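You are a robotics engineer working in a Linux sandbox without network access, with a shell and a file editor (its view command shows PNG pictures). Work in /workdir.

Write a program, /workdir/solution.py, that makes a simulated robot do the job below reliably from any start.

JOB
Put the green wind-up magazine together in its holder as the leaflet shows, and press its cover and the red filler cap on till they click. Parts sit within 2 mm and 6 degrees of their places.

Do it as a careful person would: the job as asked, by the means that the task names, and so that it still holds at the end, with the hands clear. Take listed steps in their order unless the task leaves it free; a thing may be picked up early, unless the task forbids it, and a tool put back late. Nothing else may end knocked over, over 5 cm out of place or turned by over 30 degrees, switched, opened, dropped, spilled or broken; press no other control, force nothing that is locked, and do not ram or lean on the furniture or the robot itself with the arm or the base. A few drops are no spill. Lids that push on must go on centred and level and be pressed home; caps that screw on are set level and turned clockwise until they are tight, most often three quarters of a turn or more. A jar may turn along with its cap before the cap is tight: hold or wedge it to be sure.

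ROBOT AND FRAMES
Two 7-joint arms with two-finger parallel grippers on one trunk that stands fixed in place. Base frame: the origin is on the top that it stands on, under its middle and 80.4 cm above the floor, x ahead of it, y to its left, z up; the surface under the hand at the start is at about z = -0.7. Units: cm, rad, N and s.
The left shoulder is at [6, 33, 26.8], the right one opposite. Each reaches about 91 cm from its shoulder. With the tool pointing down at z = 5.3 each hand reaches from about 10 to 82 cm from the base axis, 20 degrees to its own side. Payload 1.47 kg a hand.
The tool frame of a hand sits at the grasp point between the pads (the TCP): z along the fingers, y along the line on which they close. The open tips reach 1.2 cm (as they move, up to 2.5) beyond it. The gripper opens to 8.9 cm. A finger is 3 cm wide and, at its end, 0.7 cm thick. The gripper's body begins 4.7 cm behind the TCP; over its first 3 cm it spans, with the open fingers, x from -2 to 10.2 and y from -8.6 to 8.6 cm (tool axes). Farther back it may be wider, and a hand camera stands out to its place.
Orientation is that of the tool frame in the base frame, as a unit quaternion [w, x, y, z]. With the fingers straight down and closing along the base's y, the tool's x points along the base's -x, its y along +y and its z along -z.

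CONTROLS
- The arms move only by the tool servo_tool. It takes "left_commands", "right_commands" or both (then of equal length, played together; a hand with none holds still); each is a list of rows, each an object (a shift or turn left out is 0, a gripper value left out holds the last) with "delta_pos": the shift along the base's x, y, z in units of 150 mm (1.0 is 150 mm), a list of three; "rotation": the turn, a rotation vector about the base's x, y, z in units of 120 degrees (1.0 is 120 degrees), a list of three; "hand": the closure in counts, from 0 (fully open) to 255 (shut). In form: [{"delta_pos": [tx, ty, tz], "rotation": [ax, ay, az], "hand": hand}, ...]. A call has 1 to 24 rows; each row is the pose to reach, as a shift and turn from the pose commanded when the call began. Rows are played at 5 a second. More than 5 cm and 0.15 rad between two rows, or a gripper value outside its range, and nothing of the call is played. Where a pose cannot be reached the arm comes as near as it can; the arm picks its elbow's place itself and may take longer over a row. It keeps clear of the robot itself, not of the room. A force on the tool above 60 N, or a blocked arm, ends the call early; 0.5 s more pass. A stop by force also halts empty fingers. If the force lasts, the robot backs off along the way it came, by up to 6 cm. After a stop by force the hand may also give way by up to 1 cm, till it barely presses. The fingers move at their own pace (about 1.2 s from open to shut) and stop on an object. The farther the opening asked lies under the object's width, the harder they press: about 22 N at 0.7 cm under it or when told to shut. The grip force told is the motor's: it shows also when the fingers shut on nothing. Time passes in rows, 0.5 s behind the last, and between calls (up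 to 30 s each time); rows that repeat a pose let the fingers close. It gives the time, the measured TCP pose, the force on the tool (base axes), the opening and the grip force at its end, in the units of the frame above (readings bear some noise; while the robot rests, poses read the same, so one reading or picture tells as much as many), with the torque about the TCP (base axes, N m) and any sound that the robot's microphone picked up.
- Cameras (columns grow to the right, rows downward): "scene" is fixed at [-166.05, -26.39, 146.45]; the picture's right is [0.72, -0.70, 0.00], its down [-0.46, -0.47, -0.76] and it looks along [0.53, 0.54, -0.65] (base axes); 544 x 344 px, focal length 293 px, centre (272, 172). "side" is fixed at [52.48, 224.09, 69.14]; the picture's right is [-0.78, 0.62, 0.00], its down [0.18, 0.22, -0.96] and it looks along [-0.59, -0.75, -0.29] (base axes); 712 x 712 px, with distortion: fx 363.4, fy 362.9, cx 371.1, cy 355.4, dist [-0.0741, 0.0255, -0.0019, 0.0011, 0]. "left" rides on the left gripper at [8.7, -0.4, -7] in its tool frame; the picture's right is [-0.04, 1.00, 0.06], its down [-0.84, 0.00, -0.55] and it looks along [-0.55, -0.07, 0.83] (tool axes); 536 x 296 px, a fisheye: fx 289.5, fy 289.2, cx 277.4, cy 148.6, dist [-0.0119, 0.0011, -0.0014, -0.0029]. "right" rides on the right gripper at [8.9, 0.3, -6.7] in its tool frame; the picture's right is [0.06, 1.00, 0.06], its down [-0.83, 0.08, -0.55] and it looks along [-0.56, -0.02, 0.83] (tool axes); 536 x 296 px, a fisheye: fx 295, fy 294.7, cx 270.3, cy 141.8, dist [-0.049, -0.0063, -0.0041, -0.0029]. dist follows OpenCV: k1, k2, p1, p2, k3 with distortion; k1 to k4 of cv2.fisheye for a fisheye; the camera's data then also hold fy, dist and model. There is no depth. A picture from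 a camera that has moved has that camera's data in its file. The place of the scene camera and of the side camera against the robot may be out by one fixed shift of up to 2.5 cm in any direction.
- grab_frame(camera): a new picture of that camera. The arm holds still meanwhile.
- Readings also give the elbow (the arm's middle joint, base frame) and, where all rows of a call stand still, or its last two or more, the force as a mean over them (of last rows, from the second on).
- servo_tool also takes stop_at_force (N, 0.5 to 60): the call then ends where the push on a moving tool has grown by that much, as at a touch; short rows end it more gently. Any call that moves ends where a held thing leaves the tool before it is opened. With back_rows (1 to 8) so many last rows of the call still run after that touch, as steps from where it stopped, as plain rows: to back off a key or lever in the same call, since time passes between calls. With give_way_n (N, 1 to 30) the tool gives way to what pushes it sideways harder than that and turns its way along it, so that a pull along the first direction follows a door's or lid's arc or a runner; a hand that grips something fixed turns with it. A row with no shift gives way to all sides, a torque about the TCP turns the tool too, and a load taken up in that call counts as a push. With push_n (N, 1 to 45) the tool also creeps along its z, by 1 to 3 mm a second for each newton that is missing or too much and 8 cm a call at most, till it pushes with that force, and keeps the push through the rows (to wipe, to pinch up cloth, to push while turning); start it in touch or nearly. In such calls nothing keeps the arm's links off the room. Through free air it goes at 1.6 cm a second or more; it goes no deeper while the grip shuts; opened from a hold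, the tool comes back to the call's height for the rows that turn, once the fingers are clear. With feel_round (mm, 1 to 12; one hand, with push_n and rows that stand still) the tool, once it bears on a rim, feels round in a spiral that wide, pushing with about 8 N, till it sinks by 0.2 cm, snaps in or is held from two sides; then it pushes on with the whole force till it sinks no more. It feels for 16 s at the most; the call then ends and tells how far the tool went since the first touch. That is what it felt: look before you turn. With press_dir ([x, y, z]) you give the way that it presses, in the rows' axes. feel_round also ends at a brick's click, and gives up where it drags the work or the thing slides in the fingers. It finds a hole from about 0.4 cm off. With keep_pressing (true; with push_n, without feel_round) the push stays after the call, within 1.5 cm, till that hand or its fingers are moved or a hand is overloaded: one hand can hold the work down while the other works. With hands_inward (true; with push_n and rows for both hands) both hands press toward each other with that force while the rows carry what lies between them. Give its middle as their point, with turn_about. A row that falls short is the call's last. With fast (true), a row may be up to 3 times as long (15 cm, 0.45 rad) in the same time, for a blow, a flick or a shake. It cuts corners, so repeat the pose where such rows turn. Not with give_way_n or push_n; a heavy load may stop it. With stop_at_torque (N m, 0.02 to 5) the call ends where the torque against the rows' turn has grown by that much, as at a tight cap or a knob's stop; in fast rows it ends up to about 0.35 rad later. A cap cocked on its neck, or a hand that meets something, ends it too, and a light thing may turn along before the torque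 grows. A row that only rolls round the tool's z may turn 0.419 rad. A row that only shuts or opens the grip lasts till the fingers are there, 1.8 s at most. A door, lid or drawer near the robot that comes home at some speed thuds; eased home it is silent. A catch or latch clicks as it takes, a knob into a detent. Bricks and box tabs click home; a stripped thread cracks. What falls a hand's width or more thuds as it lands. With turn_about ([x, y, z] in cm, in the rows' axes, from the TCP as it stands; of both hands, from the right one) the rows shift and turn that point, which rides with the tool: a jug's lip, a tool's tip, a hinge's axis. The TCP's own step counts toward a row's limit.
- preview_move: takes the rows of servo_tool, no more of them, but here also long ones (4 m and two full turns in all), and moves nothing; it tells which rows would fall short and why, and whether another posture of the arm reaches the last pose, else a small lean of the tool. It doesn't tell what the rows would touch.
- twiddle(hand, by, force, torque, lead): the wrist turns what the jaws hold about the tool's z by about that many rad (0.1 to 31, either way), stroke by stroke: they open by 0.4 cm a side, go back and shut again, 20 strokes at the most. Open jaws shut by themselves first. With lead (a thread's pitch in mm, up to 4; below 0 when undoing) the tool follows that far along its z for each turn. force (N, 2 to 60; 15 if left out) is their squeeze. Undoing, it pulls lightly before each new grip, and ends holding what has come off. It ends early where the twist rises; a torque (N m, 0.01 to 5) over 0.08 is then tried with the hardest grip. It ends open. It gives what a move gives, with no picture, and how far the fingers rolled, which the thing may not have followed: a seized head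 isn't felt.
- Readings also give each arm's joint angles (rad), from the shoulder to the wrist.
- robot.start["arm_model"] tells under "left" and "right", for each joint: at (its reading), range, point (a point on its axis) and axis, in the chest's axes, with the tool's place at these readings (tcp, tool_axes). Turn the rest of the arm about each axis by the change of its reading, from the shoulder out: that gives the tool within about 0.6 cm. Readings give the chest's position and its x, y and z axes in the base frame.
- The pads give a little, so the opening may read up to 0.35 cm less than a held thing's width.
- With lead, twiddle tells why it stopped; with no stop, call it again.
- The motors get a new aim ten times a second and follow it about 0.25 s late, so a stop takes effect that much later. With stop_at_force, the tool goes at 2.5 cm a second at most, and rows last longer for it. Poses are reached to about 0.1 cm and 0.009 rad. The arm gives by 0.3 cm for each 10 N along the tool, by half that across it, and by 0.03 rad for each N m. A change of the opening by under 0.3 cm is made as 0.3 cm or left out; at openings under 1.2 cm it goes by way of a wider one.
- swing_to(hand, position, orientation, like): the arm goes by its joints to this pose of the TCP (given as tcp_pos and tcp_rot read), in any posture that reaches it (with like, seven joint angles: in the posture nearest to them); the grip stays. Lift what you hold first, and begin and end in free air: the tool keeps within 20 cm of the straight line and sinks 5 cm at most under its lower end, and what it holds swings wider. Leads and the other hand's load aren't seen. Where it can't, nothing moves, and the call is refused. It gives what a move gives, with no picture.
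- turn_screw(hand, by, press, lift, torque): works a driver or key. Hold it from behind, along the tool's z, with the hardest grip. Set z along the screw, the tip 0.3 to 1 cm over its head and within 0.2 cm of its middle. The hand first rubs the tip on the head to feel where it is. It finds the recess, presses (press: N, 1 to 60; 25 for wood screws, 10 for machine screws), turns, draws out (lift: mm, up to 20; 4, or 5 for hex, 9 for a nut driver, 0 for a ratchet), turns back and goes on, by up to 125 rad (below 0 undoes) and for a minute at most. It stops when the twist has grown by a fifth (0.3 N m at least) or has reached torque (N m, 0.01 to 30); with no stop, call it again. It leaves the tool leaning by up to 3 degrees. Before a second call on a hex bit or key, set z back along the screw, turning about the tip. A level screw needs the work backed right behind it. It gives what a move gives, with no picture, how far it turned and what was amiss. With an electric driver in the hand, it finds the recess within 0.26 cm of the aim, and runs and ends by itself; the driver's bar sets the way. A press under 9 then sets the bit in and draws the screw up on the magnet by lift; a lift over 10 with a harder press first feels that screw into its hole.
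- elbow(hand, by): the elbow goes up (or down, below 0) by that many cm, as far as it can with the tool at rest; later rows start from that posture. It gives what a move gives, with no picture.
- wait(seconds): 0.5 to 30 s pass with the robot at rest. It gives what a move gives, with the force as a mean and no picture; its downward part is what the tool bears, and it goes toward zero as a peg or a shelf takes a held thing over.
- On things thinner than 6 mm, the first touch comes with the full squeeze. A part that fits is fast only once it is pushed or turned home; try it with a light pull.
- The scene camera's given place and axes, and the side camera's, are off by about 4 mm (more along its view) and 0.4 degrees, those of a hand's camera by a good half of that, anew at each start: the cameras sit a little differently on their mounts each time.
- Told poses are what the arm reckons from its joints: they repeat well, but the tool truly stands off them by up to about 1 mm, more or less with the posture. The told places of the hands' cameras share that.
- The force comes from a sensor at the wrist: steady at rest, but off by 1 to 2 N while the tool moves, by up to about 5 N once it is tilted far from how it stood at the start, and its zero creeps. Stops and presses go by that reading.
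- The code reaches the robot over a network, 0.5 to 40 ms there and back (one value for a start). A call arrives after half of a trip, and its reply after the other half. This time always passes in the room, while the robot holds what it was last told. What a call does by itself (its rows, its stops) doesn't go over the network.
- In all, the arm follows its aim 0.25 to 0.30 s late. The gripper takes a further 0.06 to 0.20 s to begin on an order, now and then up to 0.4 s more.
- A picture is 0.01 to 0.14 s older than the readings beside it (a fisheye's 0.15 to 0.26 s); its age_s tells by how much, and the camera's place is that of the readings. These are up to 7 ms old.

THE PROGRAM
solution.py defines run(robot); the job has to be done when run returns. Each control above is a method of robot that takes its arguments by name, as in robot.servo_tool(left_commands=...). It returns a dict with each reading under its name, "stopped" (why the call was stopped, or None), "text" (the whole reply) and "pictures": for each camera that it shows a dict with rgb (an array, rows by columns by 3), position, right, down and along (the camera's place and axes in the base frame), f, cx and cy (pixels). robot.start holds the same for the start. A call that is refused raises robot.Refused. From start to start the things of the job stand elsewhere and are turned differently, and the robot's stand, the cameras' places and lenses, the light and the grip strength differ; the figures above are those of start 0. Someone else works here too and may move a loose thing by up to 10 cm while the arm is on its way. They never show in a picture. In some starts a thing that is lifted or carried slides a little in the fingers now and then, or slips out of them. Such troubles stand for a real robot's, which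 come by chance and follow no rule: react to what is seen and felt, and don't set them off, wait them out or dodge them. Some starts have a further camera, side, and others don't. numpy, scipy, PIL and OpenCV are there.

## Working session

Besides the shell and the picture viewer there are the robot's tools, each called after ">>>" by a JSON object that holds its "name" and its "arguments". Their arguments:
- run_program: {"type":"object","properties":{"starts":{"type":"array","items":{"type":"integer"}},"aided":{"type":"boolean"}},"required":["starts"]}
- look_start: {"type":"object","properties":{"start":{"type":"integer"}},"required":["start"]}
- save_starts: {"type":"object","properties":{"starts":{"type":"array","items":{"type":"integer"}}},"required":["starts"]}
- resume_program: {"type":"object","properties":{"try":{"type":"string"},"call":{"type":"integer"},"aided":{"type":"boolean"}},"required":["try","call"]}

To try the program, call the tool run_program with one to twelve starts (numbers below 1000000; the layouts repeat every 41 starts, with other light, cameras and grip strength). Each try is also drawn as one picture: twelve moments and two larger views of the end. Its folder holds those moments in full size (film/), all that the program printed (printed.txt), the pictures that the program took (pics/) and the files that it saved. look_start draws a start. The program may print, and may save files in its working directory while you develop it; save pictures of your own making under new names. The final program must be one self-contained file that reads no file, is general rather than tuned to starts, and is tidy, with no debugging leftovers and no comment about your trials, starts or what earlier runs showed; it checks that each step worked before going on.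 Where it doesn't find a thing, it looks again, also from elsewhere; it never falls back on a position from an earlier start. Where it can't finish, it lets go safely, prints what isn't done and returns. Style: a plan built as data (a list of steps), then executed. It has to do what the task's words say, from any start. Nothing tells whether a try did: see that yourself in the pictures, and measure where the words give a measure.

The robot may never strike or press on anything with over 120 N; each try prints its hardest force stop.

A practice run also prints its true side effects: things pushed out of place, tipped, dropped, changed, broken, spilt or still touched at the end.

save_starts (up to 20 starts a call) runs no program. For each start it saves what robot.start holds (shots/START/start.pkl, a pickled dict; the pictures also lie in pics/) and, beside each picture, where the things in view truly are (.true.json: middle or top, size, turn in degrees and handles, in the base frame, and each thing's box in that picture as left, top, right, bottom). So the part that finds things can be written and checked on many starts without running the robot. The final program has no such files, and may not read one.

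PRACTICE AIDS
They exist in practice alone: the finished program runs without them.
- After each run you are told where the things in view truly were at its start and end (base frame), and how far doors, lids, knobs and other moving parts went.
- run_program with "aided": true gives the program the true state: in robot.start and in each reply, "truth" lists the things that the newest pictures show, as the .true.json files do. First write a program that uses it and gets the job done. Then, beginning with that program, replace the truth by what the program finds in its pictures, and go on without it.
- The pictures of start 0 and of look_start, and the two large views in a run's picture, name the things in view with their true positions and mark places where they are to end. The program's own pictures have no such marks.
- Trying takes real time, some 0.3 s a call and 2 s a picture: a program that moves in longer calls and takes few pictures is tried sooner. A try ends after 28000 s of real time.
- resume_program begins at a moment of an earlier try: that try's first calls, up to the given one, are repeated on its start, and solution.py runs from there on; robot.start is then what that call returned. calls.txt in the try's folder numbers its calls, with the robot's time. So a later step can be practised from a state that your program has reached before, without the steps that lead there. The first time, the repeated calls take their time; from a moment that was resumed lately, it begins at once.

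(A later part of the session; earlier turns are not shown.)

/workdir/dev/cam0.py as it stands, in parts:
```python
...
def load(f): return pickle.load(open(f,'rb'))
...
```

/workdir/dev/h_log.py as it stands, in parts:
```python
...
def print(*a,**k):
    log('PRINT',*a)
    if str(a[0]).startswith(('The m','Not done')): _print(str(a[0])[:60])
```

```bash
cd /workdir && cat src/i_job.py
```

```text
# ---------------------------------------------------------------- assembling

@dataclass
class Seat:
    """A part's place in the shell's frame, and how the fingers fit in beside it there."""
    at: tuple
    depth: float               # of the finger tips under the part's top
    slack: float               # a part that stops higher than this has missed its seat
    grips: tuple = ((0, 0),)   # headings of the fingers' width, and offsets along it
    proud: float = 0.0         # how much higher it rests till it is pressed home
    lead: float = 0.0          # how far in front of its stop it is lowered, to be pushed back against that

    def goal(self, size):
        return Pose(np.add(self.at, (self.lead, 0, 0)) * size[[0, 0, 1]], np.eye(3))


SEATS = {
    SHELL: Seat((0, 0, 0), -0.05, 0.17),
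    DRUM: Seat((*PINS[1], BED), 0.8, 1.2, ((0, 0), (-0.7, 0))),
    WHEEL: Seat((*PINS[0], BED), 0.9, 1.2, ((0, 0), (0.6, -0.55), (-0.6, -0.55))),
    IDLER: Seat((*PINS[2], BED), 0.8, 1.2, ((-0.4, 0.55),)),
    FEED: Seat((*PINS[3], BED), 0.8, 1.2, ((0.5, 0), (1.1, 0.55), (-0.1, 0.55))),
    TUBE: Seat((5.82, 1.75, BED), 0.95, 0.3, lead=0.15),
    BALLAST: Seat((5.48, -0.85, BED), 0.8, 0.3, ((np.pi / 2, 0),)),
    COVER: Seat((0.05, -0.02, RIM), 1.3, 0.22, proud=0.2),
    CAP: Seat((*FILLER_HOLE, RIM + COVER.top - 0.36), 0.85, 0.6, ((0, 0), (np.pi / 2, 0)), proud=0.2)}
NUDGES = ((0, -0.08), (0, 0.08), (0.1, 0), (-0.1, 0), (0, 0.16), (0, -0.16), (0.18, -0.05), (-0.18, -0.05), (0.16, 0.08))
# Leans of the hand that takes a toppled part, the turns that it can make from there, and the most room that each counts for.
RIGHTINGS = ((0.95, 1.57, np.inf), (0.65, 1.57, 2.0), (0.35, 1.3, 1.2), (0.01, 1.15, 0.9), (-0.4, 0, 0.5), (-0.8, 0, 0.4))
WIDE_PLAY, CLOSE_PLAY = 1.4, 0.55  # of the open fingers round a part, on the bench and in the magazine


@dataclass
class Grip(Pose):
    """The tool's pose in a part's frame, and the width between the fingers."""
    width: float


@dataclass
class Move:
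    """A part's move; the goal is in the holder's frame."""
    arm: Arm
    part: Thing
    grip: Grip
    goal: Pose
    into_seat: bool

    @property
    def held(self):
        """The part where the fingers now have it."""
        return self.part.moved_to(self.arm.pose.carry(self.grip.inverse()))


def width_across(part, axes, solids=1):
    """The width of the part's first solids between the fingers of a tool that has these axes in the part's frame."""
    way = np.abs(axes[:2, 1]).argmax()
    return -2 * min(solid.low[way] for solid in part.shape.solids[:solids]) * part.state[SCALE]


def tip_height(tool, opening):
    """The height of the lowest corner of the finger tips."""
    return tool.world(tip_reach(opening) * UP)[2] - abs(tool.axes[2, :2]) @ (1.5, opening / 2)


def hang(part, grip, tool):
    """How far the held part or a finger tip hangs under the TCP of the tool."""
    return tool.position[2] - min(tip_height(tool, grip.width), part.moved_to(tool.carry(grip.inverse())).underside())


def hand_height(tool):
    """The height of the lowest point of the gripper's body and camera."""
    return (hand_spheres(tool, 0) @ (0, 0, 1, -1)).min()


def top_grip(part, heading, depth, offset=0.0, pitch=0.0):
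    """The grip with the middle of the tips' edge `depth` under the part's top."""
    axes = tool_axes(heading, pitch)
    tips, width = np.r_[offset * axes[:2, 0], (part.shape.top - depth) * part.state[STRETCH]], width_across(part, axes)
    return Grip(tips - tip_reach(width) * axes[:, 2], axes, width)


def deep_grip(part, heading, off_centre, pitch):
    """The size of the patch held, and the grip, with the tips as deep as the bench and a round part's disc allow."""
    shape, edge = part.shape, np.linspace(-1.5, 1.5, 61)
    flat = 0.03 if shape.turns == ROUND else min(1.5, width_across(part, tool_axes(heading + np.pi / 2)) / 2)
    offset = off_centre * (1.1 + flat)
    along, rise = (offset + edge) * np.cos(pitch), edge * np.sin(pitch)
    ground = np.full(len(edge), 0.3)
    if shape.turns == ROUND:
        hub, disc = shape.solids[:2]
        ground[along ** 2 < 1.2 * (disc.radius ** 2 - hub.radius ** 2)] = disc.high[2] + 0.17
    depth = shape.top - (ground - rise).max()
    patch = min(depth - rise[abs(along) <= flat].min(), flat + along[-1], flat - along[0])
    return patch, top_grip(part, heading, depth, offset, pitch)


def any_grips(part):
    """All grips on the part's top, leaning ones too. Each comes with its worth, and the part's pose on a place on the bench."""
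    headings = {ROUND: 24, 2: 4, 1: 2 if part.shape is COVER else 4}[part.shape.turns]
    headings, upright = 2 * np.pi * np.arange(headings) / headings, Pose(np.zeros(3), np.eye(3))
    for pitch, off_centre, heading in product((0, 0.25, -0.25, -0.5, 0.5, 0.75), (0, 0.5, -0.5, 1, -1), headings):
        patch, grip = deep_grip(part, heading, off_centre, pitch)
        if patch > 0.3:
            yield 4 * patch, grip, upright
    for offset, heading in product((0, 0.55, -0.55), headings):
        yield np.inf, top_grip(part, heading, SEATS[part.shape].depth, offset), upright
    if part.shape is COVER:  # beside the holder, a finger has to stay over its plate and between its blocks
        for offset, heading in product((0, 1.5, -1.5, 3, -3, 4.5, -4.5), headings):
            yield 0.8, top_grip(part, heading, COVER.top - PLATE - 0.16, offset), upright


def righting_grips(part):
    """Grips on a toppled part, across a level axis about which the hand can then turn it toward its next better lie.

    Each comes with its worth, and with the part's pose over a place on the bench after that turn.
    """
    if not part.toppled or part.shape is COVER:
        return
    shape, axes = part.shape, part.pose.axes
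    way, held = np.cross(axes[:, 2], UP), shape.solids[:2][-1]
    if shape.turns < ROUND:
        hinges = np.outer((1, -1), axes[:, int(abs(axes[2, 0]) > 0.7)])
    else:
        hinges = COMPASS[::6] @ axes[:, :2].T if part.tilt > 2.9 else [unit(way)]
    needed = part.tilt - max(tilt for tilt in shape.tilts if tilt < part.tilt - 0.5)
    centre = part.world((held.low + held.high) / 2 * UP)
    for (lean, swing, worth), clear, hinge, side in product(RIGHTINGS, (0.2, 0.6), hinges, (1, -1)):
        down = turn(-lean * hinge) @ unit(hinge[2] * hinge - UP)
        width = np.cross(side * hinge, down)
        offset = min((centre[2] - part.underside() - clear + 0.4 * down[2]) / abs(width[2]) - 1.5, 0.6)
        if hinge @ way < -0.25 or offset < -1.4:
            continue
        tool = Pose(centre - offset * np.sign(width[2]) * width, np.c_[width, side * hinge, down])
        grip = part.pose.inverse().carry(tool)
        opening = width_across(part, grip.axes, solids=2)
        grip = Grip(grip.backed_off(tip_reach(opening) - 0.4).position, grip.axes, opening)
        tool = Pose(np.zeros(3), turn(min(swing, needed) * hinge) @ axes).carry(grip)
        tool = tool.at_height(hang(part, grip, tool))
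        if hand_height(tool) > 0.5:
            yield worth + 0.2 - clear, grip, tool.carry(grip.inverse())


def rough_grips(part):
    """Grips from above on a toppled part, however it lies.

    They serve to fetch it out of a corner, or to set the cover down at a lean from which it settles on its open side.
    """
    if not part.toppled:
        return
    landed = part.moved_to(Pose(np.zeros(3), turn(np.r_[part.state[ROLL:], 0] * (0.65 if part.shape is COVER else 1))))
    lie = landed.pose.at_height(-landed.underside())
    points = part.spheres()[:, :3] - part.middle
    for pitch, heading, offset in product((0, 0.25, -0.25, -0.5, 0.5), np.radians(np.arange(0, 360, 15)), (0, 0.7, -0.7)):
        axes = tool_axes(heading, pitch)
        across = points @ axes[:, 1]
        tips = part.middle + (across.min() + across.max()) / 2 * axes[:, 1] + offset * axes[:, 0]
        tips[2] = max(part.underside() + 0.25 + 1.5 * abs(axes[2, 0]), tips[2] + max(-0.7, points[:, 2].max() - 2.4))
        grip = part.pose.inverse().carry(Pose(tips, axes).backed_off(tip_reach(0)))
        if np.ptp(across) < 4.5:
            yield 0.45 - 0.05 * np.ptp(across) - 0.2 * abs(offset), Grip(grip.position, grip.axes, np.ptp(across)), lie


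class Job(Bench):
    """The steps of the assembly."""

    def __init__(self, robot):
        super().__init__(robot)
        self.carrying = None
        self.clicks_before = {}

    @property
    def clicks(self):
        return sum(arm.clicks for arm in self.arms)

    @property
    def carry_level(self):
        """The height at which a part's foot passes over the magazine."""
        return self.shell.world((RIM + COVER.top if COVER in self.fitted else BED + DRUM.top) * UP)[2] + 1.1

    def play(self, pose):
        return CLOSE_PLAY if self.holder.covers(pose.position, 2) else WIDE_PLAY

    def room_to_grip(self, arm, part, pose, grip):
        """The room that arm and fingers have to take or leave the part in that pose."""
        tool, opening = pose.carry(grip), grip.width + self.play(pose)
        tips = tip_spheres(tool, opening)
        if hand_height(tool) < self.level + 0.4 or tip_height(tool, grip.width) < self.ground(pose) - 0.1:
            return -np.inf
        if self.holder.hides(np.vstack([tips, tip_spheres(tool, grip.width)])[:, :3] - 0.25 * UP, tool.position + 50 * UP, 0.2).any():
            return -np.inf
        room = self.space.room_at(arm, [tool, tool.shifted(4 * UP), tool.backed_off(9)], opening)
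        if part.toppled and room > -np.inf:
            _, _, _, _, roll, bend, _ = arm.posture(tool)
            room = min(room, max(0.3, 1 + 5 * bend * np.cos(roll)))  # a straight wrist cannot turn freely
        near = [other.spheres() for other in self.others(part.shape)
                if room > -np.inf and np.linalg.norm(other.position - pose.position) < 25]
        if not near:
            return room
        gap = gap_between(np.vstack([tips, hand_spheres(tool, opening)]), np.vstack(near))
        return min(room, max(6 * gap, gap))

    def seat_grips(self, part):
        """For either arm and way round: the room at the part's seat, the arm, and the grip that fits in best there."""
        def offers(arm):
            for (pitch, worth), (heading, offset) in product(LEANS.items(), seat.grips):
                grip = top_grip(part, heading + flip * np.pi, seat.depth - 1.2 * abs(pitch), offset * (-1) ** flip, pitch)
                tool = self.holder.pose.carry(seat.goal(part.size)).carry(grip)
                yield min(worth, self.space.room_at(arm, [tool, tool.shifted(3 * UP)], grip.width)), grip

        seat, grips = SEATS[part.shape], []
        for arm, flip in product(self.arms, (0, 1)):
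            if arm is not self.too_far:
                grips.append(self.choose(offers, [arm]))
        return grips

    def direct_move(self, part, grips):
        """The room, the arm and the move with which the part is best taken by one of these grips and seated."""
        def offers(arm):
            for seat_room, _, grip in (entry for entry in grips if entry[1] is arm):
                twist = arm.polar(self.holder.pose.carry(goal).carry(grip))[3]
                for same in sorted(alike, key=lambda same: abs(arm.polar(same.pose.carry(grip))[3] - twist)):
                    room = self.room_to_grip(arm, part, same.pose, grip)
                    yield min(room, seat_room), Move(arm, same, grip, goal, True)
                    if room >= AMPLE:
                        break

        goal, turns = SEATS[part.shape].goal(part.size), part.shape.turns
        alike = [part.moved_to(part.pose.turned(2 * np.pi * step / turns)) for step in range(turns)]
        return self.choose(offers)

    def best_grip(self, part, grips):
        """The room, the arm, and the grip and later lie with which the part is best taken."""
        return self.choose(lambda arm: ((min(worth, self.room_to_grip(arm, part, part.pose, grip)), (grip, lie))
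                                        for worth, grip, lie in grips))

    def best_move(self, part):
        """Straight into the seat if there is room for that; else to a place on the bench from which there is."""
        def room_onward(there, landed):
            if part.toppled and landed.tilt > part.tilt - 0.1:
                return self.best_grip(landed, list(righting_grips(landed)))[0] - 1
            return self.direct_move(there, grips)[0]

        room, move, grips = -np.inf, None, self.seat_grips(part.moved_to(self.holder.pose))
        if not self.perched(part.pose):
            room, _, move = self.direct_move(part, grips)
        other_grips = [*righting_grips(part), *any_grips(part), *rough_grips(part)] if room < 0.9 else []
        reach, arm, choice = self.best_grip(part, other_grips)
        if reach > max(room + 0.3, -1):
            wanted = min(np.clip(reach, 0.8, 1.5), max(seat_room for seat_room, _, _ in grips))
            for there in self.free_places(part):
                if room + 0.3 >= wanted:
                    break
                grip, goal = choice[0], there.pose.carry(choice[1])
                spare = min(wanted, self.room_to_grip(arm, part, goal, grip))
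                if spare > room + 0.3:
                    spare = min(spare, room_onward(there, part.moved_to(goal)))
                if spare > room + 0.3:
                    room, move = spare, Move(arm, part, grip, self.holder.pose.inverse().carry(goal), False)
        if room < -1:
            self.too_far = None
            self.lift_bars()
            if part.merit < CLEAR:  # it may well be something else
                self.refuted.append(part)
            raise Trouble(f"no hand has room to take the {part.shape.name}")
        return move

    def calibrate_cameras(self):
        moves = [self.direct_move(part, self.seat_grips(part)) for part in self.loose.values()]
        for arm in dict.fromkeys(arm for room, arm, _ in moves if room > 0):
            self.calibrate(arm)

    def check_hold(self):
        move = self.carrying
        if move.arm.opening < move.grip.width - 0.5:
            self.carrying = None
            self.loose[move.part.shape] = self.upset[move.part.shape] = move.part.moved_to(move.held.pose.at_height(self.level))
            raise Trouble(f"the {move.part.shape.name} is not in the fingers")

    def sight_part(self, part, views):
        """Measures the part in the pictures that the hand takes on its way down to it."""
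        around, expected = self.others(part.shape), part.moved_to(part.pose)
        if len(views) == 1:
            measure(views, part, around)
        refine(views, part, around)
        # From close by the part lies in the hand's shadow.
        if support(views[-1:], part, around) < (0.18 if len(views) == 1 else 0.08):
            self.refuted.append(expected)
            raise Trouble(f"the {part.shape.name} is not where it was seen")

    def pick(self, move):
        arm, part = move.arm, move.part
        opening, views = move.grip.width + self.play(part.pose), []
        if self.holder.covers(part.middle, 1):
            self.upset[SHELL] = self.shell
        arm.set_opening(opening)
        if not self.travel(arm, part.pose.carry(move.grip.backed_off(9))):
            raise Trouble(f"there is no way to the {part.shape.name}")
        for height in (3.0, 2.0):
            views.append(arm.look())
            self.sight_part(part, views)
            if not arm.slide(part.pose.carry(move.grip.backed_off(height)), 0.5, stop_at_force=6):
                arm.barred.append(part.pose.carry(move.grip))
                arm.slide(views[0].tool)
                raise Trouble(f"the hand could not get down to the {part.shape.name}")
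        if arm.lower(part.pose.carry(move.grip), 0.0) < 0.3:
            arm.set_opening(0)
        body = part.shape.solids[0]
        least = (body.high - body.low)[np.abs(move.grip.axes[:2, 1]).argmax()] * part.state[SCALE]
        if not (0.8 if part.toppled else least - 0.3) < arm.opening < move.grip.width + 0.3:
            arm.barred.append(part.pose.carry(move.grip))
            if arm.opening < 0.3:
                self.refuted.append(part)
            else:
                self.upset[part.shape] = part
            if part.shape not in self.upset:
                del self.loose[part.shape]
            arm.set_opening(max(opening, arm.opening + CLOSE_PLAY))
            raise Trouble(f"the fingers could not close on the {part.shape.name}")
        if move.into_seat:
            self.measure_grip(move)
        if not part.toppled and part.shape is not SHELL:
            self.upset.pop(part.shape, None)
        self.carrying, move.grip.width = move, arm.opening + 0.05
        self.lift(move)
        self.check_hold()

    def lift(self, move):
        move.arm.rise(self.carry_level + hang(move.part, move.grip, move.arm.aim), 1.0)

    def measure_grip(self, move):
        """Notes how the part lies in the fingers, which have squared it and centred it between them."""
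        view, part = move.arm.look(), move.part
        squared = view.tool.carry(move.grip.inverse())
        along = np.cross(view.tool.axes[:, 1], UP)
        position = squared.position + along * (along @ (part.position - squared.position))
        part.state[[X, Y, YAW]] = *position[:2], turn_between(np.eye(3), squared.axes)[2]
        fit([view], [part], part.free(0.02, X, Y), (3, 2, 1.5), self.others(part.shape))
        move.grip = Grip(part.pose.local(view.tool.position), part.pose.axes.T @ view.tool.axes, move.grip.width)
        self.loose[part.shape] = part

    def carry(self, move, tool):
        arrived = self.travel(move.arm, tool, move.grip.local(move.part.pose.local(move.part.spheres()[:, :3])))
        self.check_hold()
        if not arrived:
            raise Trouble(f"there is no way to carry the {move.part.shape.name}")

    def let_go(self, move):
        """Opens the fingers and leaves the part where it is."""
        self.loose[move.part.shape], self.carrying = move.held, None
        move.arm.set_opening(move.grip.width + self.play(move.held.pose))
        if abs(move.arm.aim.axes[2, 1]) > 0.3:  # a finger that lies under the part must not lift it
            move.arm.slide(move.arm.aim.backed_off(3.5), 0.4)
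        self.lift(move)

    def put_down(self, move, pose):
        tool = pose.carry(move.grip)
        self.carry(move, tool.at_height(self.carry_level + hang(move.part, move.grip, tool)))
        higher = move.arm.lower(tool, 0.6, 1.0)
        self.check_hold()
        if higher > 1.2:
            raise Trouble(f"something lies where the {move.part.shape.name} was to go")
        self.let_go(move)
        self.loose[move.part.shape].merit = float(not move.part.toppled)

    def sight_holder(self, view, around):
        """Corrects the holder's place for the arm's error in its present posture."""
        things = [self.holder] if SHELL in self.loose else [self.holder, self.shell]
        fit([view], things, self.holder.free(0.1, X, Y) + self.holder.free(0.01, Z, YAW), (4, 3, 2, 1.5), around)

    def allow_for_slide(self, move, view):
        """Notes it if the part has slid down in the fingers."""
        held = move.held
        slide = max(np.arange(0, 1.0, 0.05), key=lambda slide: support([view], held.moved_to(held.pose.shifted(-slide * UP)), ()))
        if slide > 0.17:
            move.grip.position += slide * UP

    def line_up(self, move):
        """Brings the part over its seat, by way of a place from which the camera sees the shell."""
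        def over_seat():
            return self.holder.pose.carry(move.goal).at_height(self.carry_level).carry(move.grip)

        arm, shape = move.arm, move.part.shape
        asides = ((-2, 7.5, 0), (-2, -7.5, 0), (0, 0, 0)) if shape in (SHELL, COVER) else ((-4, 0, 0), (-2, 0, 0), (0, 0, 0))
        lookouts = [over_seat().shifted(over_seat().axes @ aside) for aside in asides]
        self.carry(move, max(lookouts, key=lambda pose: min(1.0, self.space.room_at(arm, [pose], arm.opening))))
        view = arm.look()
        self.allow_for_slide(move, view)
        self.sight_holder(view, [*self.others(shape), move.held])
        arm.slide(over_seat(), 1.0)
        self.check_hold()

    def insert(self, move):
        def goal():
            return self.holder.pose.carry(move.goal).carry(move.grip).shifted(seat.proud * UP)

        def short():
            self.check_hold()
            return arm.pose.position[2] > goal().position[2] + seat.slack and self.clicks == self.clicks_before[shape]

        arm, shape, seat = move.arm, move.part.shape, SEATS[move.part.shape]
        self.clicks_before[shape] = self.clicks
        arm.lower(goal(), 0.5, seat.slack)
        if short():
            self.allow_for_slide(move, arm.look())
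        if short() and shape.turns == ROUND:
            arm.feel_round()
        for nudge in NUDGES:
            if short():
                nudged = goal().shifted(self.holder.pose.axes[:, :2] @ nudge)
                arm.rise(arm.aim.position[2] + 0.3)
                arm.slide(nudged.at_height(arm.aim.position[2]))
                arm.lower(nudged, 0.5, np.inf)
        if short():
            self.upset[SHELL] = self.shell
            raise Trouble(f"the {shape.name} did not go in")
        if seat.lead:
            arm.slide(arm.aim.shifted(-(seat.lead + 0.4) * self.holder.pose.axes[:, 0]), 0.04, stop_at_force=6)
        if seat.at[:2] in PINS:
            arm.slide(arm.aim.shifted(0.2 * UP))  # or the tips would wedge between the shell's lips as they open
        self.let_go(move)

    def check_seated(self, arm, shape):
        """Feels the height of the part's top, and sees where it lies."""
        seat = SEATS[shape]
        seated = Thing(shape, self.shell.world(np.array(seat.at)), self.holder.state[YAW], self.holder.size)
        higher = self.touch(arm, seated.world(shape.top * UP) + seat.proud * UP, 0.35)
        arm.slide(arm.aim.shifted(6 * UP), 1.0, opening=FULL_OPENING)
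        view = arm.look()
        part = self.loose[shape] = seated.moved_to(seated.pose.shifted((higher + seat.proud) * UP))
        self.sight_holder(view, self.things)
        refine([view], part, self.others(shape))
        off, merit = np.hypot(*(self.shell.local(part.position) - seat.at)[:2]), support([view], part, self.things)
        if not -0.3 < higher < 0.2 or merit < 0.1 or (merit > FAIR and off > 0.2):
            self.upset[shape] = seated
            raise Trouble(f"the {shape.name} does not sit in its place")
        del self.loose[shape]
        self.fitted[shape] = seated

    def settle_shell(self):
        """Makes sure that the shell lies in the holder, and sets it back if it has come out along with a part."""
        for _ in range(5):
            shell = self.locate_shell()
            if shell.pose.apart(self.holder.pose) < 0.45:
                self.loose.pop(SHELL, None)
                del self.upset[SHELL]
                return
            room, arm, move = self.direct_move(shell, self.seat_grips(shell))
            if room < -1:
                break
            self.calibrate(arm)
            self.pick(move)
            self.line_up(move)
            goal = self.holder.pose.carry(move.grip)
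            arm.lower(goal, 0.5)
            for blocks in (0.4, 0.2):  # it may rest on those at its sides, and then on the lower ones at its ends
                self.check_hold()
                if arm.pose.position[2] > goal.position[2] + blocks:
                    arm.feel_round()
            self.let_go(move)
        raise Trouble("the shell does not lie in the holder")

    def push_tube_back(self, arm):
        """Pushes on the nozzle with the edge of the shut fingers: a tube that has crept out stands in the cover's way."""
        outward = self.holder.pose.axes[:, 0]
        point = self.fitted[TUBE].world(np.array([3.7, 0, 0.8])) + 1.5 * outward
        self.hover(arm, [point + UP], ALL_ROUND[:2])
        if self.touch(arm, point, 0.15) < 0.15:
            arm.slide(arm.aim.shifted(-2 * outward), 0.1, stop_at_force=5)
            arm.slide(arm.aim.shifted(0.5 * outward))
        arm.rise(point[2] + 7)

    def seat(self, shape):
        """Takes the part to its seat, by way of a handier place if need be."""
        for _ in range(5):
            move = self.best_move(self.locate(shape))
            if move.into_seat and SHELL in self.upset and COVER not in self.fitted:
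                self.settle_shell()
            if move.into_seat or move.arm in self.holder_for:
                self.calibrate(move.arm)
            if move.into_seat and shape is COVER and shape in self.clicks_before:  # it has been on before
                self.push_tube_back(move.arm)
            if not self.perched(move.part.pose):
                move.part.state[[Z, ROLL, NOD]] = self.level, 0, 0
            self.pick(move)
            if move.into_seat:
                self.line_up(move)
                self.insert(move)
                self.check_seated(move.arm, shape)
                return
            self.put_down(move, self.holder.pose.carry(move.goal))
        raise Trouble(f"the {shape.name} could not be brought within reach of its seat")

    def press_home(self, shape):
        """Presses on the middle of the part till it clicks. One that would not click is first set on anew."""
        if shape not in self.fitted:
            self.seat(shape)
        arm, top = self.working, self.fitted[shape].world(shape.top * UP)
        self.hover(arm, [top])
        higher = self.touch(arm, top, 0.5)
        for _ in range(3):
            arm.slide(arm.aim, rests=12, push_n=45, press_dir=[0, 0, -1])
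            higher = self.touch(arm, top, 0.5)
            if self.clicks > self.clicks_before[shape]:
                break
        arm.rise(top[2] + 6)
        if self.clicks == self.clicks_before[shape]:
            self.loose[shape] = self.fitted.pop(shape)
            raise Trouble(f"the {shape.name} did not click")
        if higher > 0.3:
            raise Trouble(f"the {shape.name} clicked but stands too high")

    def recover(self):
        """Sets what is held down on the bench, and lifts the hand off the work."""
        move = self.carrying
        self.setbacks += 1
        if move:
            self.lift(move)
            places = (there.pose for there in self.free_places(move.held)
                      if self.room_to_grip(move.arm, move.part, there.pose, move.grip) >= 1.5)
            for pose in chain(islice(places, 3), [move.part.pose]):
                try:
                    self.put_down(move, pose)
                except Trouble as trouble:
                    print(f"Setting it down: {trouble}.")
                if not self.carrying:
                    break
            else:
                move.arm.lower(move.arm.aim.at_height(self.level + move.grip.position[2]), 0.6)
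                self.let_go(move)
        if self.working and self.working.aim.position[2] < self.level + 10:
            self.retreat(self.working, self.level + 11 - self.working.aim.position[2])


# ---------------------------------------------------------------- the plan

@dataclass
class Step:
    what: str
    action: callable
    arguments: tuple = ()
    tries: int = 2


PLAN = [
    Step("find the holder", Job.find_holder),
    Step("park the arms", Job.make_room),
    Step("survey the bench", Job.survey),
    Step("calibrate the cameras", Job.calibrate_cameras, tries=3),
    *[Step(f"seat the {shape.name}", Job.seat, (shape,), 10) for shape in (DRUM, WHEEL, IDLER, FEED, TUBE, BALLAST)],
    Step("lay the cover on", Job.seat, (COVER,), 10),
    Step("press the cover till it clicks", Job.press_home, (COVER,), 6),
    Step("set the filler cap in", Job.seat, (CAP,), 10),
    Step("press the filler cap till it clicks", Job.press_home, (CAP,), 6),
]


def carry_out(job, step, robot):
    job.lift_bars()
    for _ in range(step.tries):
        try:
            step.action(job, *step.arguments)
            return True
        except (Trouble, robot.Refused) as trouble:
            print(f"Trying to {step.what}: {trouble}.")
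            job.recover()
    return False


def run(robot):
    job, left = Job(robot), list(PLAN)
    while left and carry_out(job, left[0], robot):
        left.pop(0)
    job.withdraw(least=0.5)
    print("Not done: " + "; ".join(step.what for step in left) + "." if left else "The magazine is assembled.")
```

```bash
cd /workdir && sed -n 70,200p runs/051_start1056/calls.txt | awk '{printf "%s:%s:%s  ", $1,$2,$4}'; echo; ls runs/051_start1056/pics | grep png | tr '\n' ' '; cat dev/h_log.py; cat dev/build.sh; cat dev/mp.py
```

```text
70:97.0:grab_frame  71:100.8:swing_to  72:102.4:swing_to  73:103.4:servo_tool  74:105.8:servo_tool  75:107.9:servo_tool  76:108.9:servo_tool  77:110.1:servo_tool  78:111.5:servo_tool  79:115.6:servo_tool  80:119.0:swing_to  81:122.0:swing_to  82:123.0:wait  83:123.0:grab_frame  84:124.5:swing_to  85:125.5:wait  86:125.5:grab_frame  87:126.9:swing_to  88:128.6:swing_to  89:130.2:swing_to  90:131.2:wait  91:131.2:grab_frame  92:132.5:swing_to  93:133.5:wait  94:133.5:grab_frame  95:134.7:swing_to  96:135.8:swing_to  97:136.8:wait  98:136.8:grab_frame  99:138.2:swing_to  100:139.4:swing_to  101:140.4:wait  102:140.4:grab_frame  103:141.7:swing_to  104:143.9:swing_to  105:145.2:swing_to  106:146.2:wait  107:146.2:grab_frame  108:149.3:swing_to  109:151.7:swing_to  110:152.7:servo_tool  111:155.1:servo_tool  112:157.2:servo_tool  113:158.4:servo_tool  114:159.6:servo_tool  115:160.9:servo_tool  116:164.9:servo_tool  117:168.3:swing_to  118:171.3:swing_to  119:172.3:wait  120:172.3:grab_frame  121:173.8:swing_to  122:174.8:wait  123:174.8:grab_frame  124:176.3:swing_to  125:178.7:swing_to  126:180.3:swing_to  127:181.3:wait  128:181.3:grab_frame  129:182.7:swing_to  130:183.7:wait  131:183.7:grab_frame  132:184.8:swing_to  133:185.9:swing_to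  134:186.9:wait  135:187.0:grab_frame  136:188.2:swing_to  137:189.4:swing_to  138:190.4:wait  139:190.4:grab_frame  140:191.7:swing_to  141:193.1:swing_to  142:194.4:swing_to  143:195.4:wait  144:195.4:grab_frame  145:198.5:swing_to  146:199.7:swing_to  147:200.7:servo_tool  148:203.1:servo_tool  149:207.3:servo_tool  150:208.7:servo_tool  151:210.5:swing_to  152:211.8:swing_to  153:212.7:servo_tool  154:216.9:servo_tool  155:218.2:servo_tool  156:221.3:swing_to  157:223.6:swing_to  158:224.9:swing_to  159:226.2:swing_to  160:227.4:swing_to  161:228.3:swing_to  162:228.3:preview_move  163:230.3:swing_to  164:232.1:swing_to  165:233.8:swing_to  166:234.8:wait  167:234.8:grab_frame  168:237.1:swing_to  169:239.8:swing_to  170:241.8:swing_to  171:244.1:swing_to  172:245.1:swing_to  173:246.1:wait  174:246.1:grab_frame  175:247.3:servo_tool  176:248.6:swing_to  177:249.9:swing_to  178:251.4:swing_to  179:252.8:swing_to  
000_left.png 000_right.png 000_scene.png 000_side.png 008_right.png 015_right.png 026_left.png 032_left.png 036_left.png 041_left.png 046_left.png 050_left.png 055_left.png 059_left.png 065_left.png 068_left.png 073_left.png 077_left.png 083_left.png 100_left.png 103_left.png 109_left.png 112_left.png 117_left.png 121_left.png 127_left.png 143_left.png 146_left.png 152_left.png 155_left.png 159_left.png 163_left.png 169_left.png 197_right.png 205_right.png import pickle,time,traceback,sys
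np.set_printoptions(precision=3,suppress=True,linewidth=200)
TRUTH={};TAG=['first'];COUNT=[0];LOG=open('log.txt','w');J=[None];SPY=[None]
_print=print
def log(*a): _print(*a,file=LOG,flush=True)
def note_truth(o):
    for x in o.get('truth') or []: TRUTH[x['name']]=x
class Spy:
    def __init__(s,r): s.r=r;s.start=r.start;s.Refused=r.Refused;note_truth(r.start);s.n=0;s.last=r.start;SPY[0]=s
    def __getattr__(s,name):
        def call(**k):
            try: o=getattr(s.r,name)(**k)
            except s.r.Refused as e: log('REFUSED',name,e);pickle.dump((k,{a:v for a,v in s.last.items() if a.startswith(('left_','right_'))}),open('refused.p','ab'));raise
            s.n+=1;note_truth(o)
            if 'left_tcp_pos' in o: s.last=o
            ex={a:v for a,v in o.items() if a not in('text','pictures','truth','t','stops so far') and v is not None and not a.startswith(('left_','right_','chest','head')) and 'joints allow' not in a}
            h=k.get('hand') or k.get('camera') or('left' if 'left_commands' in k else 'right')
            if name=='grab_frame':
                COUNT[0]+=1;L=s.last;log(f'  #{s.n} pic {COUNT[0]:03d}_{TAG[0]}');j=J[0]
                pickle.dump(dict(pic=o['pictures'][h],hand=h,T=dict(TRUTH),read={a:v for a,v in L.items() if a.startswith(('left_','right_','chest'))},me={a.side:a.mount_error.copy() for a in j.arms},
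                  things={t.shape.name:t.state.copy() for t in j.things if t},grip=j.carrying and (j.carrying.part.shape.name,j.carrying.grip.position,j.carrying.grip.axes)),open(f'{COUNT[0]:03d}_{TAG[0]}.pkl','wb'))
                m=j.carrying
                if m and m.part.shape.name in TRUTH: log(' inhand',terr(m.part.moved_to(m.arm.pose.carry(m.grip.inverse())),m.arm.pose.axes))
            elif name=='preview_move': log(f'  #{s.n} preview',ex)
            elif name!='wait' or ex: log(f'  #{s.n} t{o["t"]} {name[:5]} {h[0]}',o[h+'_tcp_pos'],'F',o[h+'_contact_force'],'w',o[h+'_opening'],o[h+'_grip_force'],{a:v for a,v in k.items() if a not in('hand','position','orientation','like','seconds') and 'commands' not in a} or '',ex or '')
            return o
        return call
def terr(p,axes=np.eye(3)):
    t=TRUTH.get('green magazine shell' if p.shape in(HOLDER,SHELL) else p.shape.name)
    if not t: return ''
    e=(np.r_[t['centre'][:2],t['foot_top_z'][0]]-p.position if p.tilt<.1 and t['tilt']<6 else t['centre']-p.middle)@axes
    return 'true-%.2f,%.2f,%.2f'.replace('-',' ')%tuple(e)+(' yaw %.0f'%np.degrees(wrap((np.radians(t['yaw'])-p.state[YAW])*(p.shape.turns%23))/(p.shape.turns%23)) if p.shape.turns<ROUND or p.shape in(HOLDER,SHELL) else '')+(' TILT %s'%t['tilt'] if t['tilt'] else '')
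def wrapm(c,n,after,before=None):
    f=getattr(c,n) if c else globals()[n]
    def g(*a,**k):
        t=time.process_time();b=before and before(*a);r=f(*a,**k);m=after(r,b,*a)
        if m is not None: log(n,m,'(%.1fs)'%(time.process_time()-t))
        return r
    setattr(c,n,g) if c else globals().__setitem__(n,g)
wrapm(Space,'route',lambda r,b,s,arm,goal,load:'%s %s room %.1f n%d'%(arm.side,goal.position.round(),r[0],len(r[1])) if r[0]<2 else None)
wrapm(None,'find_part',lambda r,b,O,like,*a:f"{like.shape.name} [{r[0]:.2f}] {terr(r[1]) if r[1] else 'NONE'}")
wrapm(None,'support',lambda r,b,V,t,a:'%s %s %.2f %s'%(sys._getframe(2).f_code.co_name,t.shape.name,r,terr(t)) if sys._getframe(2).f_code.co_name not in('find_part','<lambda>','<genexpr>') else None)
wrapm(Job,'locate_shell',lambda r,b,s:'m%.2f apart %.2f %s'%(r.merit,r.pose.apart(s.holder.pose),terr(r)))
_pl=possible_lies
def possible_lies(O,l,*a):
    t=time.process_time();R=list(_pl(O,l,*a));p=max(R,key=lambda p:p.merit-.01*np.linalg.norm(p.middle-l.middle),default=l)
    log('best_lie %dv %.2f d%.0f tilt %.0f z %.1f %s (%.0fs)'%(len(O),p.merit,np.linalg.norm(p.middle-l.middle),np.degrees(p.tilt),p.underside()-J[0].level,terr(p),time.process_time()-t));return R
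wrapm(Job,'allow_for_slide',lambda r,b,s,m,v:'%.2f'%(m.grip.position[2]-b) if m.grip.position[2]!=b else None,lambda s,m,v:m.grip.position[2])
wrapm(None,'measure',lambda r,b,V,p,*a:'seat off %s yaw %.3f'%((J[0].shell.local(p.position)-SEATS[p.shape].at),wrap(p.state[3]-J[0].holder.state[3])) if sys._getframe(2).f_code.co_name=='check_seated' else None)
wrapm(None,'calibrate',lambda r,b,V,h,*a:f'{len(V)} views {r:.2f} {h.state[:6]} {terr(h)} me {V[-1].mount_error}')
wrapm(Job,'best_move',lambda m,b,s,p:'%s %s seat=%s room %.1f pitch %.2f %s'%(p.shape.name,m.arm.side,m.into_seat,s.room_to_grip(m.arm,m.part,m.part.pose,m.grip),m.part.pose.carry(m.grip).axes[2,0],'RIGHTING'*int(p.toppled)))
wrapm(Job,'measure_grip',lambda r,b,s,m:f'{m.grip.inverse().position-b} w {m.arm.opening-m.grip.width:.2f}',lambda s,m:m.grip.inverse().position)
wrapm(Job,'sight_holder',lambda r,b,s,*a:f'{(s.holder.state-b)[:4]}',lambda s,*a:s.holder.state.copy())
wrapm(Arm,'lower',lambda r,b,s,g,*t:'%s %.2f xy %s'%(sys._getframe(2).f_code.co_name,r,(s.pose.position-g.position)[:2]))
_carry_out=carry_out
def carry_out(job,step,robot):
    J[0]=job;w=step.what.split();TAG[0]={'find':'first','survey':'over','calibrate':'cal'}.get(w[0]) or (step.arguments[0].name.replace(' gear','').split()[-1] if step.arguments else w[0])
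    log('=====',step.what,'#%d'%SPY[0].n);r=_carry_out(job,step,robot)
    if step.arguments and step.arguments[0] in job.fitted: log('RESULT',terr(job.fitted[step.arguments[0]],job.holder.pose.axes))
    return r
_run=run
def run(robot):
    try: _run(Spy(robot))
    except Exception as e: log(traceback.format_exc());_print('CRASH',repr(e)[:100]);return
    log('END calls',SPY[0].n,'t',SPY[0].last['t'],'cpu %.0f'%time.process_time(),'MB',__import__('resource').getrusage(0).ru_maxrss//1024)
def print(*a,**k):
    log('PRINT',*a)
    if str(a[0]).startswith(('The m','Not done')): _print(str(a[0])[:60])
#!/bin/bash
# usage: dev/build.sh [dev hook files...]
cd /workdir
python - "$@" <<'P'
import sys,glob
parts=[open(f).read().rstrip()+'\n' for f in sorted(glob.glob('src/*.py'))+sys.argv[1:]]
open('solution.py','w').write('\n\n'.join(parts))
open('dev/sol.py','w').write('\n\n'.join(parts[:len(glob.glob('src/*.py'))]))
P
python -m py_compile solution.py && wc -l solution.py
"""mp.py rundir n n n ... : montage of raw pics by call number"""
import sys,glob,cv2,numpy as np
d=sys.argv[1];ims=[]
for n in sys.argv[2:]:
    f=glob.glob(f'/workdir/runs/{d}/pics/{int(n):03d}_*.png')[0];im=cv2.imread(f);cv2.putText(im,n,(5,18),0,.6,(0,255,255),2);ims.append(im)
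c=2 if len(ims)<5 else 3
while len(ims)%c: ims.append(ims[0]*0)
m=np.vstack([np.hstack(ims[i:i+c]) for i in range(0,len(ims),c)])
if c==2: m=cv2.resize(m,None,fx=1.5,fy=1.5,interpolation=cv2.INTER_CUBIC)
cv2.imwrite('/workdir/dev/c.png',m)
```

```bash
cd /workdir && python dev/mp.py 051_start1056 36 41 55 59 100 103 143 146 169 && python - <<'P'
import json
for n in (36,41,55,100,143):
    j=json.load(open(f'/workdir/runs/051_start1056/pics/{n:03d}_left.json'));print(n,{k:j[k] for k in j if k in('position','along')})
P
sed -n 1,217p src/e_arm.py
```

```text
36 {'position': [39.69, 18.82, 45.42], 'along': [-0.005, 0.0586, -0.9982]}
41 {'position': [37.03, 42.65, 45.41], 'along': [-0.0103, 0.0614, -0.9981]}
55 {'position': [21.58, 44.75, 38.04], 'along': [0.0526, -0.0334, -0.998]}
100 {'position': [21.65, 44.67, 37.93], 'along': [0.051, -0.0276, -0.9983]}
143 {'position': [21.62, 44.77, 37.9], 'along': [0.0563, -0.0335, -0.9979]}
# ---------------------------------------------------------------- arms

WRIST_LENGTH = 24.7


def beads(start, end, radius, count):
    """Spheres (x, y, z, radius) in a row."""
    return np.c_[np.linspace(start, end, count), np.full(count, radius)]


def gap_between(first, second):
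    apart = np.linalg.norm(first[:, None, :3] - second[None, :, :3], axis=2)
    return (apart - first[:, None, 3] - second[None, :, 3]).min()


POLE = np.vstack([beads([-2, 0, 12], [-15, 0, 70], 2.4, 20), beads([-12, -4, 79], [-12, 4, 79], 6.5, 3)])
# The robot's mast with its foot and bracket: all that it may hide from a camera, and what the arms keep away from.
MAST = np.vstack([beads([0, 0, 1], [0, 0, 6], 5.0, 3), beads([-8, 0, 10], [4.0, 0, 10], 3.4, 6), POLE])
MAST_CORE = np.vstack([beads([0, 0, 1], [0, 0, 6], 3.2, 3), beads([-8, 0, 10], [3.0, 0, 10], 0.8, 8), POLE])


def hand_spheres(pose, opening):
    """The gripper above its finger tips, with its camera and the box opposite."""
    rows = [beads([8.9, 0, -7.6], [9.6, 0, -8.6], 2.3, 2), beads([8, 0, -10], [4, 0, -13], 1.6, 3)]
    for side in (-1, 1):
        finger, end = side * opening / 2, tip_reach(opening)
        rows += [beads([0, side * 1.8, -8.5], [0, side * 1.0, -14], 3.8, 3),
                 beads([-4.6, side, -9.5], [-4.6, side, -13], 2.2, 2),
                 beads([0, finger + side * 0.4, end - 4], [0, finger + side * 2.6, end - 7.5], 1.8, 3)]
    spheres = np.vstack(rows)
    spheres[:, :3] = pose.world(spheres[:, :3])
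    return spheres


class Arm:
    """One arm: its kinematics and its plain moves. `readings` is shared with the other arm."""

    def __init__(self, robot, side, readings):
        self.robot, self.side, self.readings = robot, side, readings
        self.model = {key: np.array(value, float) for key, value in robot.start["arm_model"][side].items()}
        self.chest = np.array(readings["chest position"], float)
        self.shoulder = self.model["point"][0] + self.chest
        self.aim, self.parking = self.pose, self.joints
        picture = robot.start["pictures"][side]
        self.lens = self.pose.local(np.array(picture["position"]))
        self.sight = np.array(picture["along"]) @ self.pose.axes
        self.mount_error = np.zeros(6)
        self.clicks = 0
        self.barred = []   # poses that it has failed to reach
        self.refused = []  # places to which a planned way has failed

    @property
    def pose(self):
        axes = Rotation.from_quat(np.roll(self.readings[self.side + "_tcp_rot"], -1)).as_matrix()
        return Pose(np.array(self.readings[self.side + "_tcp_pos"], float), axes)

    @property
    def joints(self):
        return np.array(self.readings[self.side + "_joint angles"], float)

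    @property
    def opening(self):
        return self.readings[self.side + "_opening"]

    def chain(self, joints):
        """The joints' points and axes, and the tool's pose."""
        spin, shift, points, axes = np.eye(3), self.chest, [], []
        for point, axis, angle in zip(self.model["point"], self.model["axis"], joints - self.model["at"]):
            points.append(spin @ point + shift)
            axes.append(spin @ axis)
            spin = spin @ turn(axis * angle)
            shift = points[-1] - spin @ point
        tool = Pose(spin @ self.model["tcp"] + shift, spin @ self.model["tool_axes"].T)
        return np.array(points), np.array(axes), tool

    def polar(self, pose):
        """The wrist's radius and bearing about the shoulder; the tool's height, twist and pitch."""
        wrist = pose.world(-WRIST_LENGTH * UP) - self.shoulder
        bearing = np.arctan2(wrist[1], wrist[0])
        heading = np.arctan2(pose.axes[0, 1], -pose.axes[1, 1])
        return np.array([np.hypot(*wrist[:2]), bearing, pose.position[2], wrap(heading - bearing),
                         np.arctan2(pose.axes[2, 0], -pose.axes[2, 2])])

    def from_polar(self, radius, bearing, height, twist, pitch):
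        axes = tool_axes(bearing + twist, pitch)
        wrist = self.shoulder + radius * np.array([np.cos(bearing), np.sin(bearing), 0])
        return Pose(wrist + WRIST_LENGTH * axes[:, 2], axes).at_height(height)

    def posture(self, pose):
        """The joint angles that reach the pose with the elbow up, or None."""
        if not 19 < np.linalg.norm(pose.world(-WRIST_LENGTH * UP) - self.shoulder) < 71.5:
            return None
        if any(pose.apart(barred) < 2 for barred in self.barred):
            return None
        _, bearing, _, twist, _ = self.polar(pose)
        first, last = np.sign(self.model["axis"][[0, 6], 2])
        joints = np.array([first * bearing, -0.1, 0, 2.1, 0, 1.14, last * twist])
        ease = np.array([1, 1, 0.1, 1, 1, 1, 1])
        for _ in range(30):
            points, axes, tool = self.chain(joints)
            miss = np.r_[(pose.position - tool.position) / 30, turn_between(tool.axes, pose.axes)]
            if np.abs(miss).max() < 2e-3:
                low, high = self.model["range"].T
                return joints if np.all((joints > low + 0.06) & (joints < high - 0.06)) else None
            slope = np.c_[np.cross(axes, tool.position - points) / 30, axes].T
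            step = ease * (slope.T @ np.linalg.solve(slope * ease @ slope.T + 1e-3 * np.eye(6), miss))
            joints = joints + step / max(1, np.abs(step).max() / 0.4)
        return None

    def pedestal(self):
        foot = np.r_[self.shoulder[:2], 0]
        return np.vstack([beads(foot - UP, foot, 6.3, 1), beads(foot + 3 * UP, foot + 15 * UP, 5.0, 5),
                          beads(foot + 19 * UP, foot, 6.0, 1), beads(self.shoulder, foot, 10.0, 1)])

    def links(self, joints):
        """Spheres round the upper arm, and round the forearm and wrist."""
        points, axes, tool = self.chain(joints)
        bend = points[4] + axes[4] * ((points[3] - points[4]) @ axes[4])
        upper = np.vstack([beads(points[1], points[2], 7.0, 6)[1:], beads(points[3], bend, 7.5, 2)])
        lower = np.vstack([beads(bend, points[4], 5.5, 7), beads(points[4] - 3 * axes[5], points[4] + 3 * axes[5], 5.5, 2),
                           beads(tool.world(-WRIST_LENGTH * UP), tool.world(-17 * UP), 4.6, 3)])
        return upper, lower

    def body(self, joints):
        return np.vstack([*self.links(joints), hand_spheres(self.chain(joints)[2], FULL_OPENING)])

    def silhouette(self, joints):
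        """Spheres that cover all of it but the hand in a picture."""
        return np.vstack([self.pedestal(), np.vstack(self.links(joints)) + (0, 0, 0, 1.5)])

    def looking_at(self, target, distance, heading, slant):
        """The pose in which the camera aims at the target, `slant` off the vertical."""
        axes = tool_axes(heading, np.arctan2(-self.sight[0], self.sight[2]) - slant)
        return Pose(target - axes @ (self.lens + distance * self.sight), axes)

    def _note(self, reply, aim):
        """Takes in a reply; True if the move went all the way."""
        self.readings.update(reply)
        self.clicks += any(sound in str(reply.get("heard")) for sound in ("snap", "click"))
        fell_short = "out of reach" in reply["text"]
        if fell_short and aim:
            self.barred.append(aim)
        whole = not (reply["stopped"] or fell_short)
        self.aim = aim if whole and aim else self.pose
        return whole

    def _rows(self, pose, stride, rests, opening=None):
        shift, spin = pose.position - self.aim.position, turn_between(self.aim.axes, pose.axes)
        count = int(max(np.linalg.norm(shift) / stride, np.linalg.norm(spin) / 0.13)) + 1
        count = min(count, 24 - rests)
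        grip = {} if opening is None else {"hand": float(np.clip(255 * (1 - opening / FULL_OPENING), 0, 255))}
        shares = [step / count for step in range(1, count + 1)] + [1.0] * rests
        return {self.side + "_commands": [{"delta_pos": (shift * share / 15).tolist(),
                                           "rotation": (spin * share / np.radians(120)).tolist(), **grip}
                                          for share in shares]}

    def can_slide(self, pose):
        return "fall short" not in self.robot.preview_move(**self._rows(pose, 4.0, 0))["text"]

    def slide(self, pose, stride=3.0, rests=1, opening=None, **options):
        """Moves in a straight line."""
        reply = self.robot.servo_tool(**self._rows(pose, stride, rests, opening), **options)
        return self._note(reply, None if "push_n" in options else pose)

    def lower(self, goal, beyond, slack=0.3):
        """Goes down through the goal till it touches, twice if it stops short; gives the height left over the goal."""
        opening = self.opening
        for _ in range(2):
            self.slide(goal.shifted(-beyond * UP), 0.15, stop_at_force=3.5)
            if self.pose.position[2] < goal.position[2] + slack or self.opening < opening - 0.3:
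                break
        return self.pose.position[2] - goal.position[2]

    def feel_round(self):
        """Presses what is held down lightly, and searches in a spiral for the place where it sinks in."""
        self.slide(self.aim, rests=3, push_n=10, press_dir=[0, 0, -1], feel_round=3)

    def rise(self, height, stride=2.0):
        """Goes straight up, if the TCP is under that height."""
        if self.aim.position[2] < height - 0.1:
            self.slide(self.aim.at_height(height), stride)

    def straighten(self):
        """Turns the hand about the TCP till the fingers point down."""
        along = self.aim.axes[:, 2]
        spin = np.arccos(np.clip(-along[2], -1, 1)) * unit(np.cross(UP, along))
        self.slide(Pose(self.aim.position, turn(spin) @ self.aim.axes), stop_at_force=10)

    def set_opening(self, opening):
        if abs(opening - self.opening) > 0.1:
            self.slide(self.aim, opening=opening, rests=2)

    def swing(self, pose, joints, halvings=3):
        """Moves by the joints; short stretches on which that is refused are made in a straight line."""
        orientation = np.roll(Rotation.from_matrix(pose.axes).as_quat(), 1)
        try:
            return self._note(self.robot.swing_to(hand=self.side, position=pose.position.tolist(),
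                                                  orientation=orientation.tolist(), like=joints.tolist()), pose)
        except self.robot.Refused:
            if pose.apart(self.aim) < 14:
                arrived = self.can_slide(pose) and self.slide(pose, stop_at_force=10)
            else:
                middle = (self.joints + joints) / 2
                halfway = self.chain(middle)[2]
                arrived = (halvings > 0 and halfway.position[2] > min(pose.position[2], self.aim.position[2]) - 1
                           and all(self.swing(*stop, halvings - 1) for stop in ((halfway, middle), (pose, joints))))
        if not arrived:
            self.barred.append(pose)
        return arrived

    def rest(self):
        self._note(self.robot.wait(seconds=0.5), self.aim)

    def look(self):
        self.rest()
        picture = self.robot.grab_frame(camera=self.side)["pictures"][self.side]
        return View(picture, self.pose, self.opening, self.mount_error)
```

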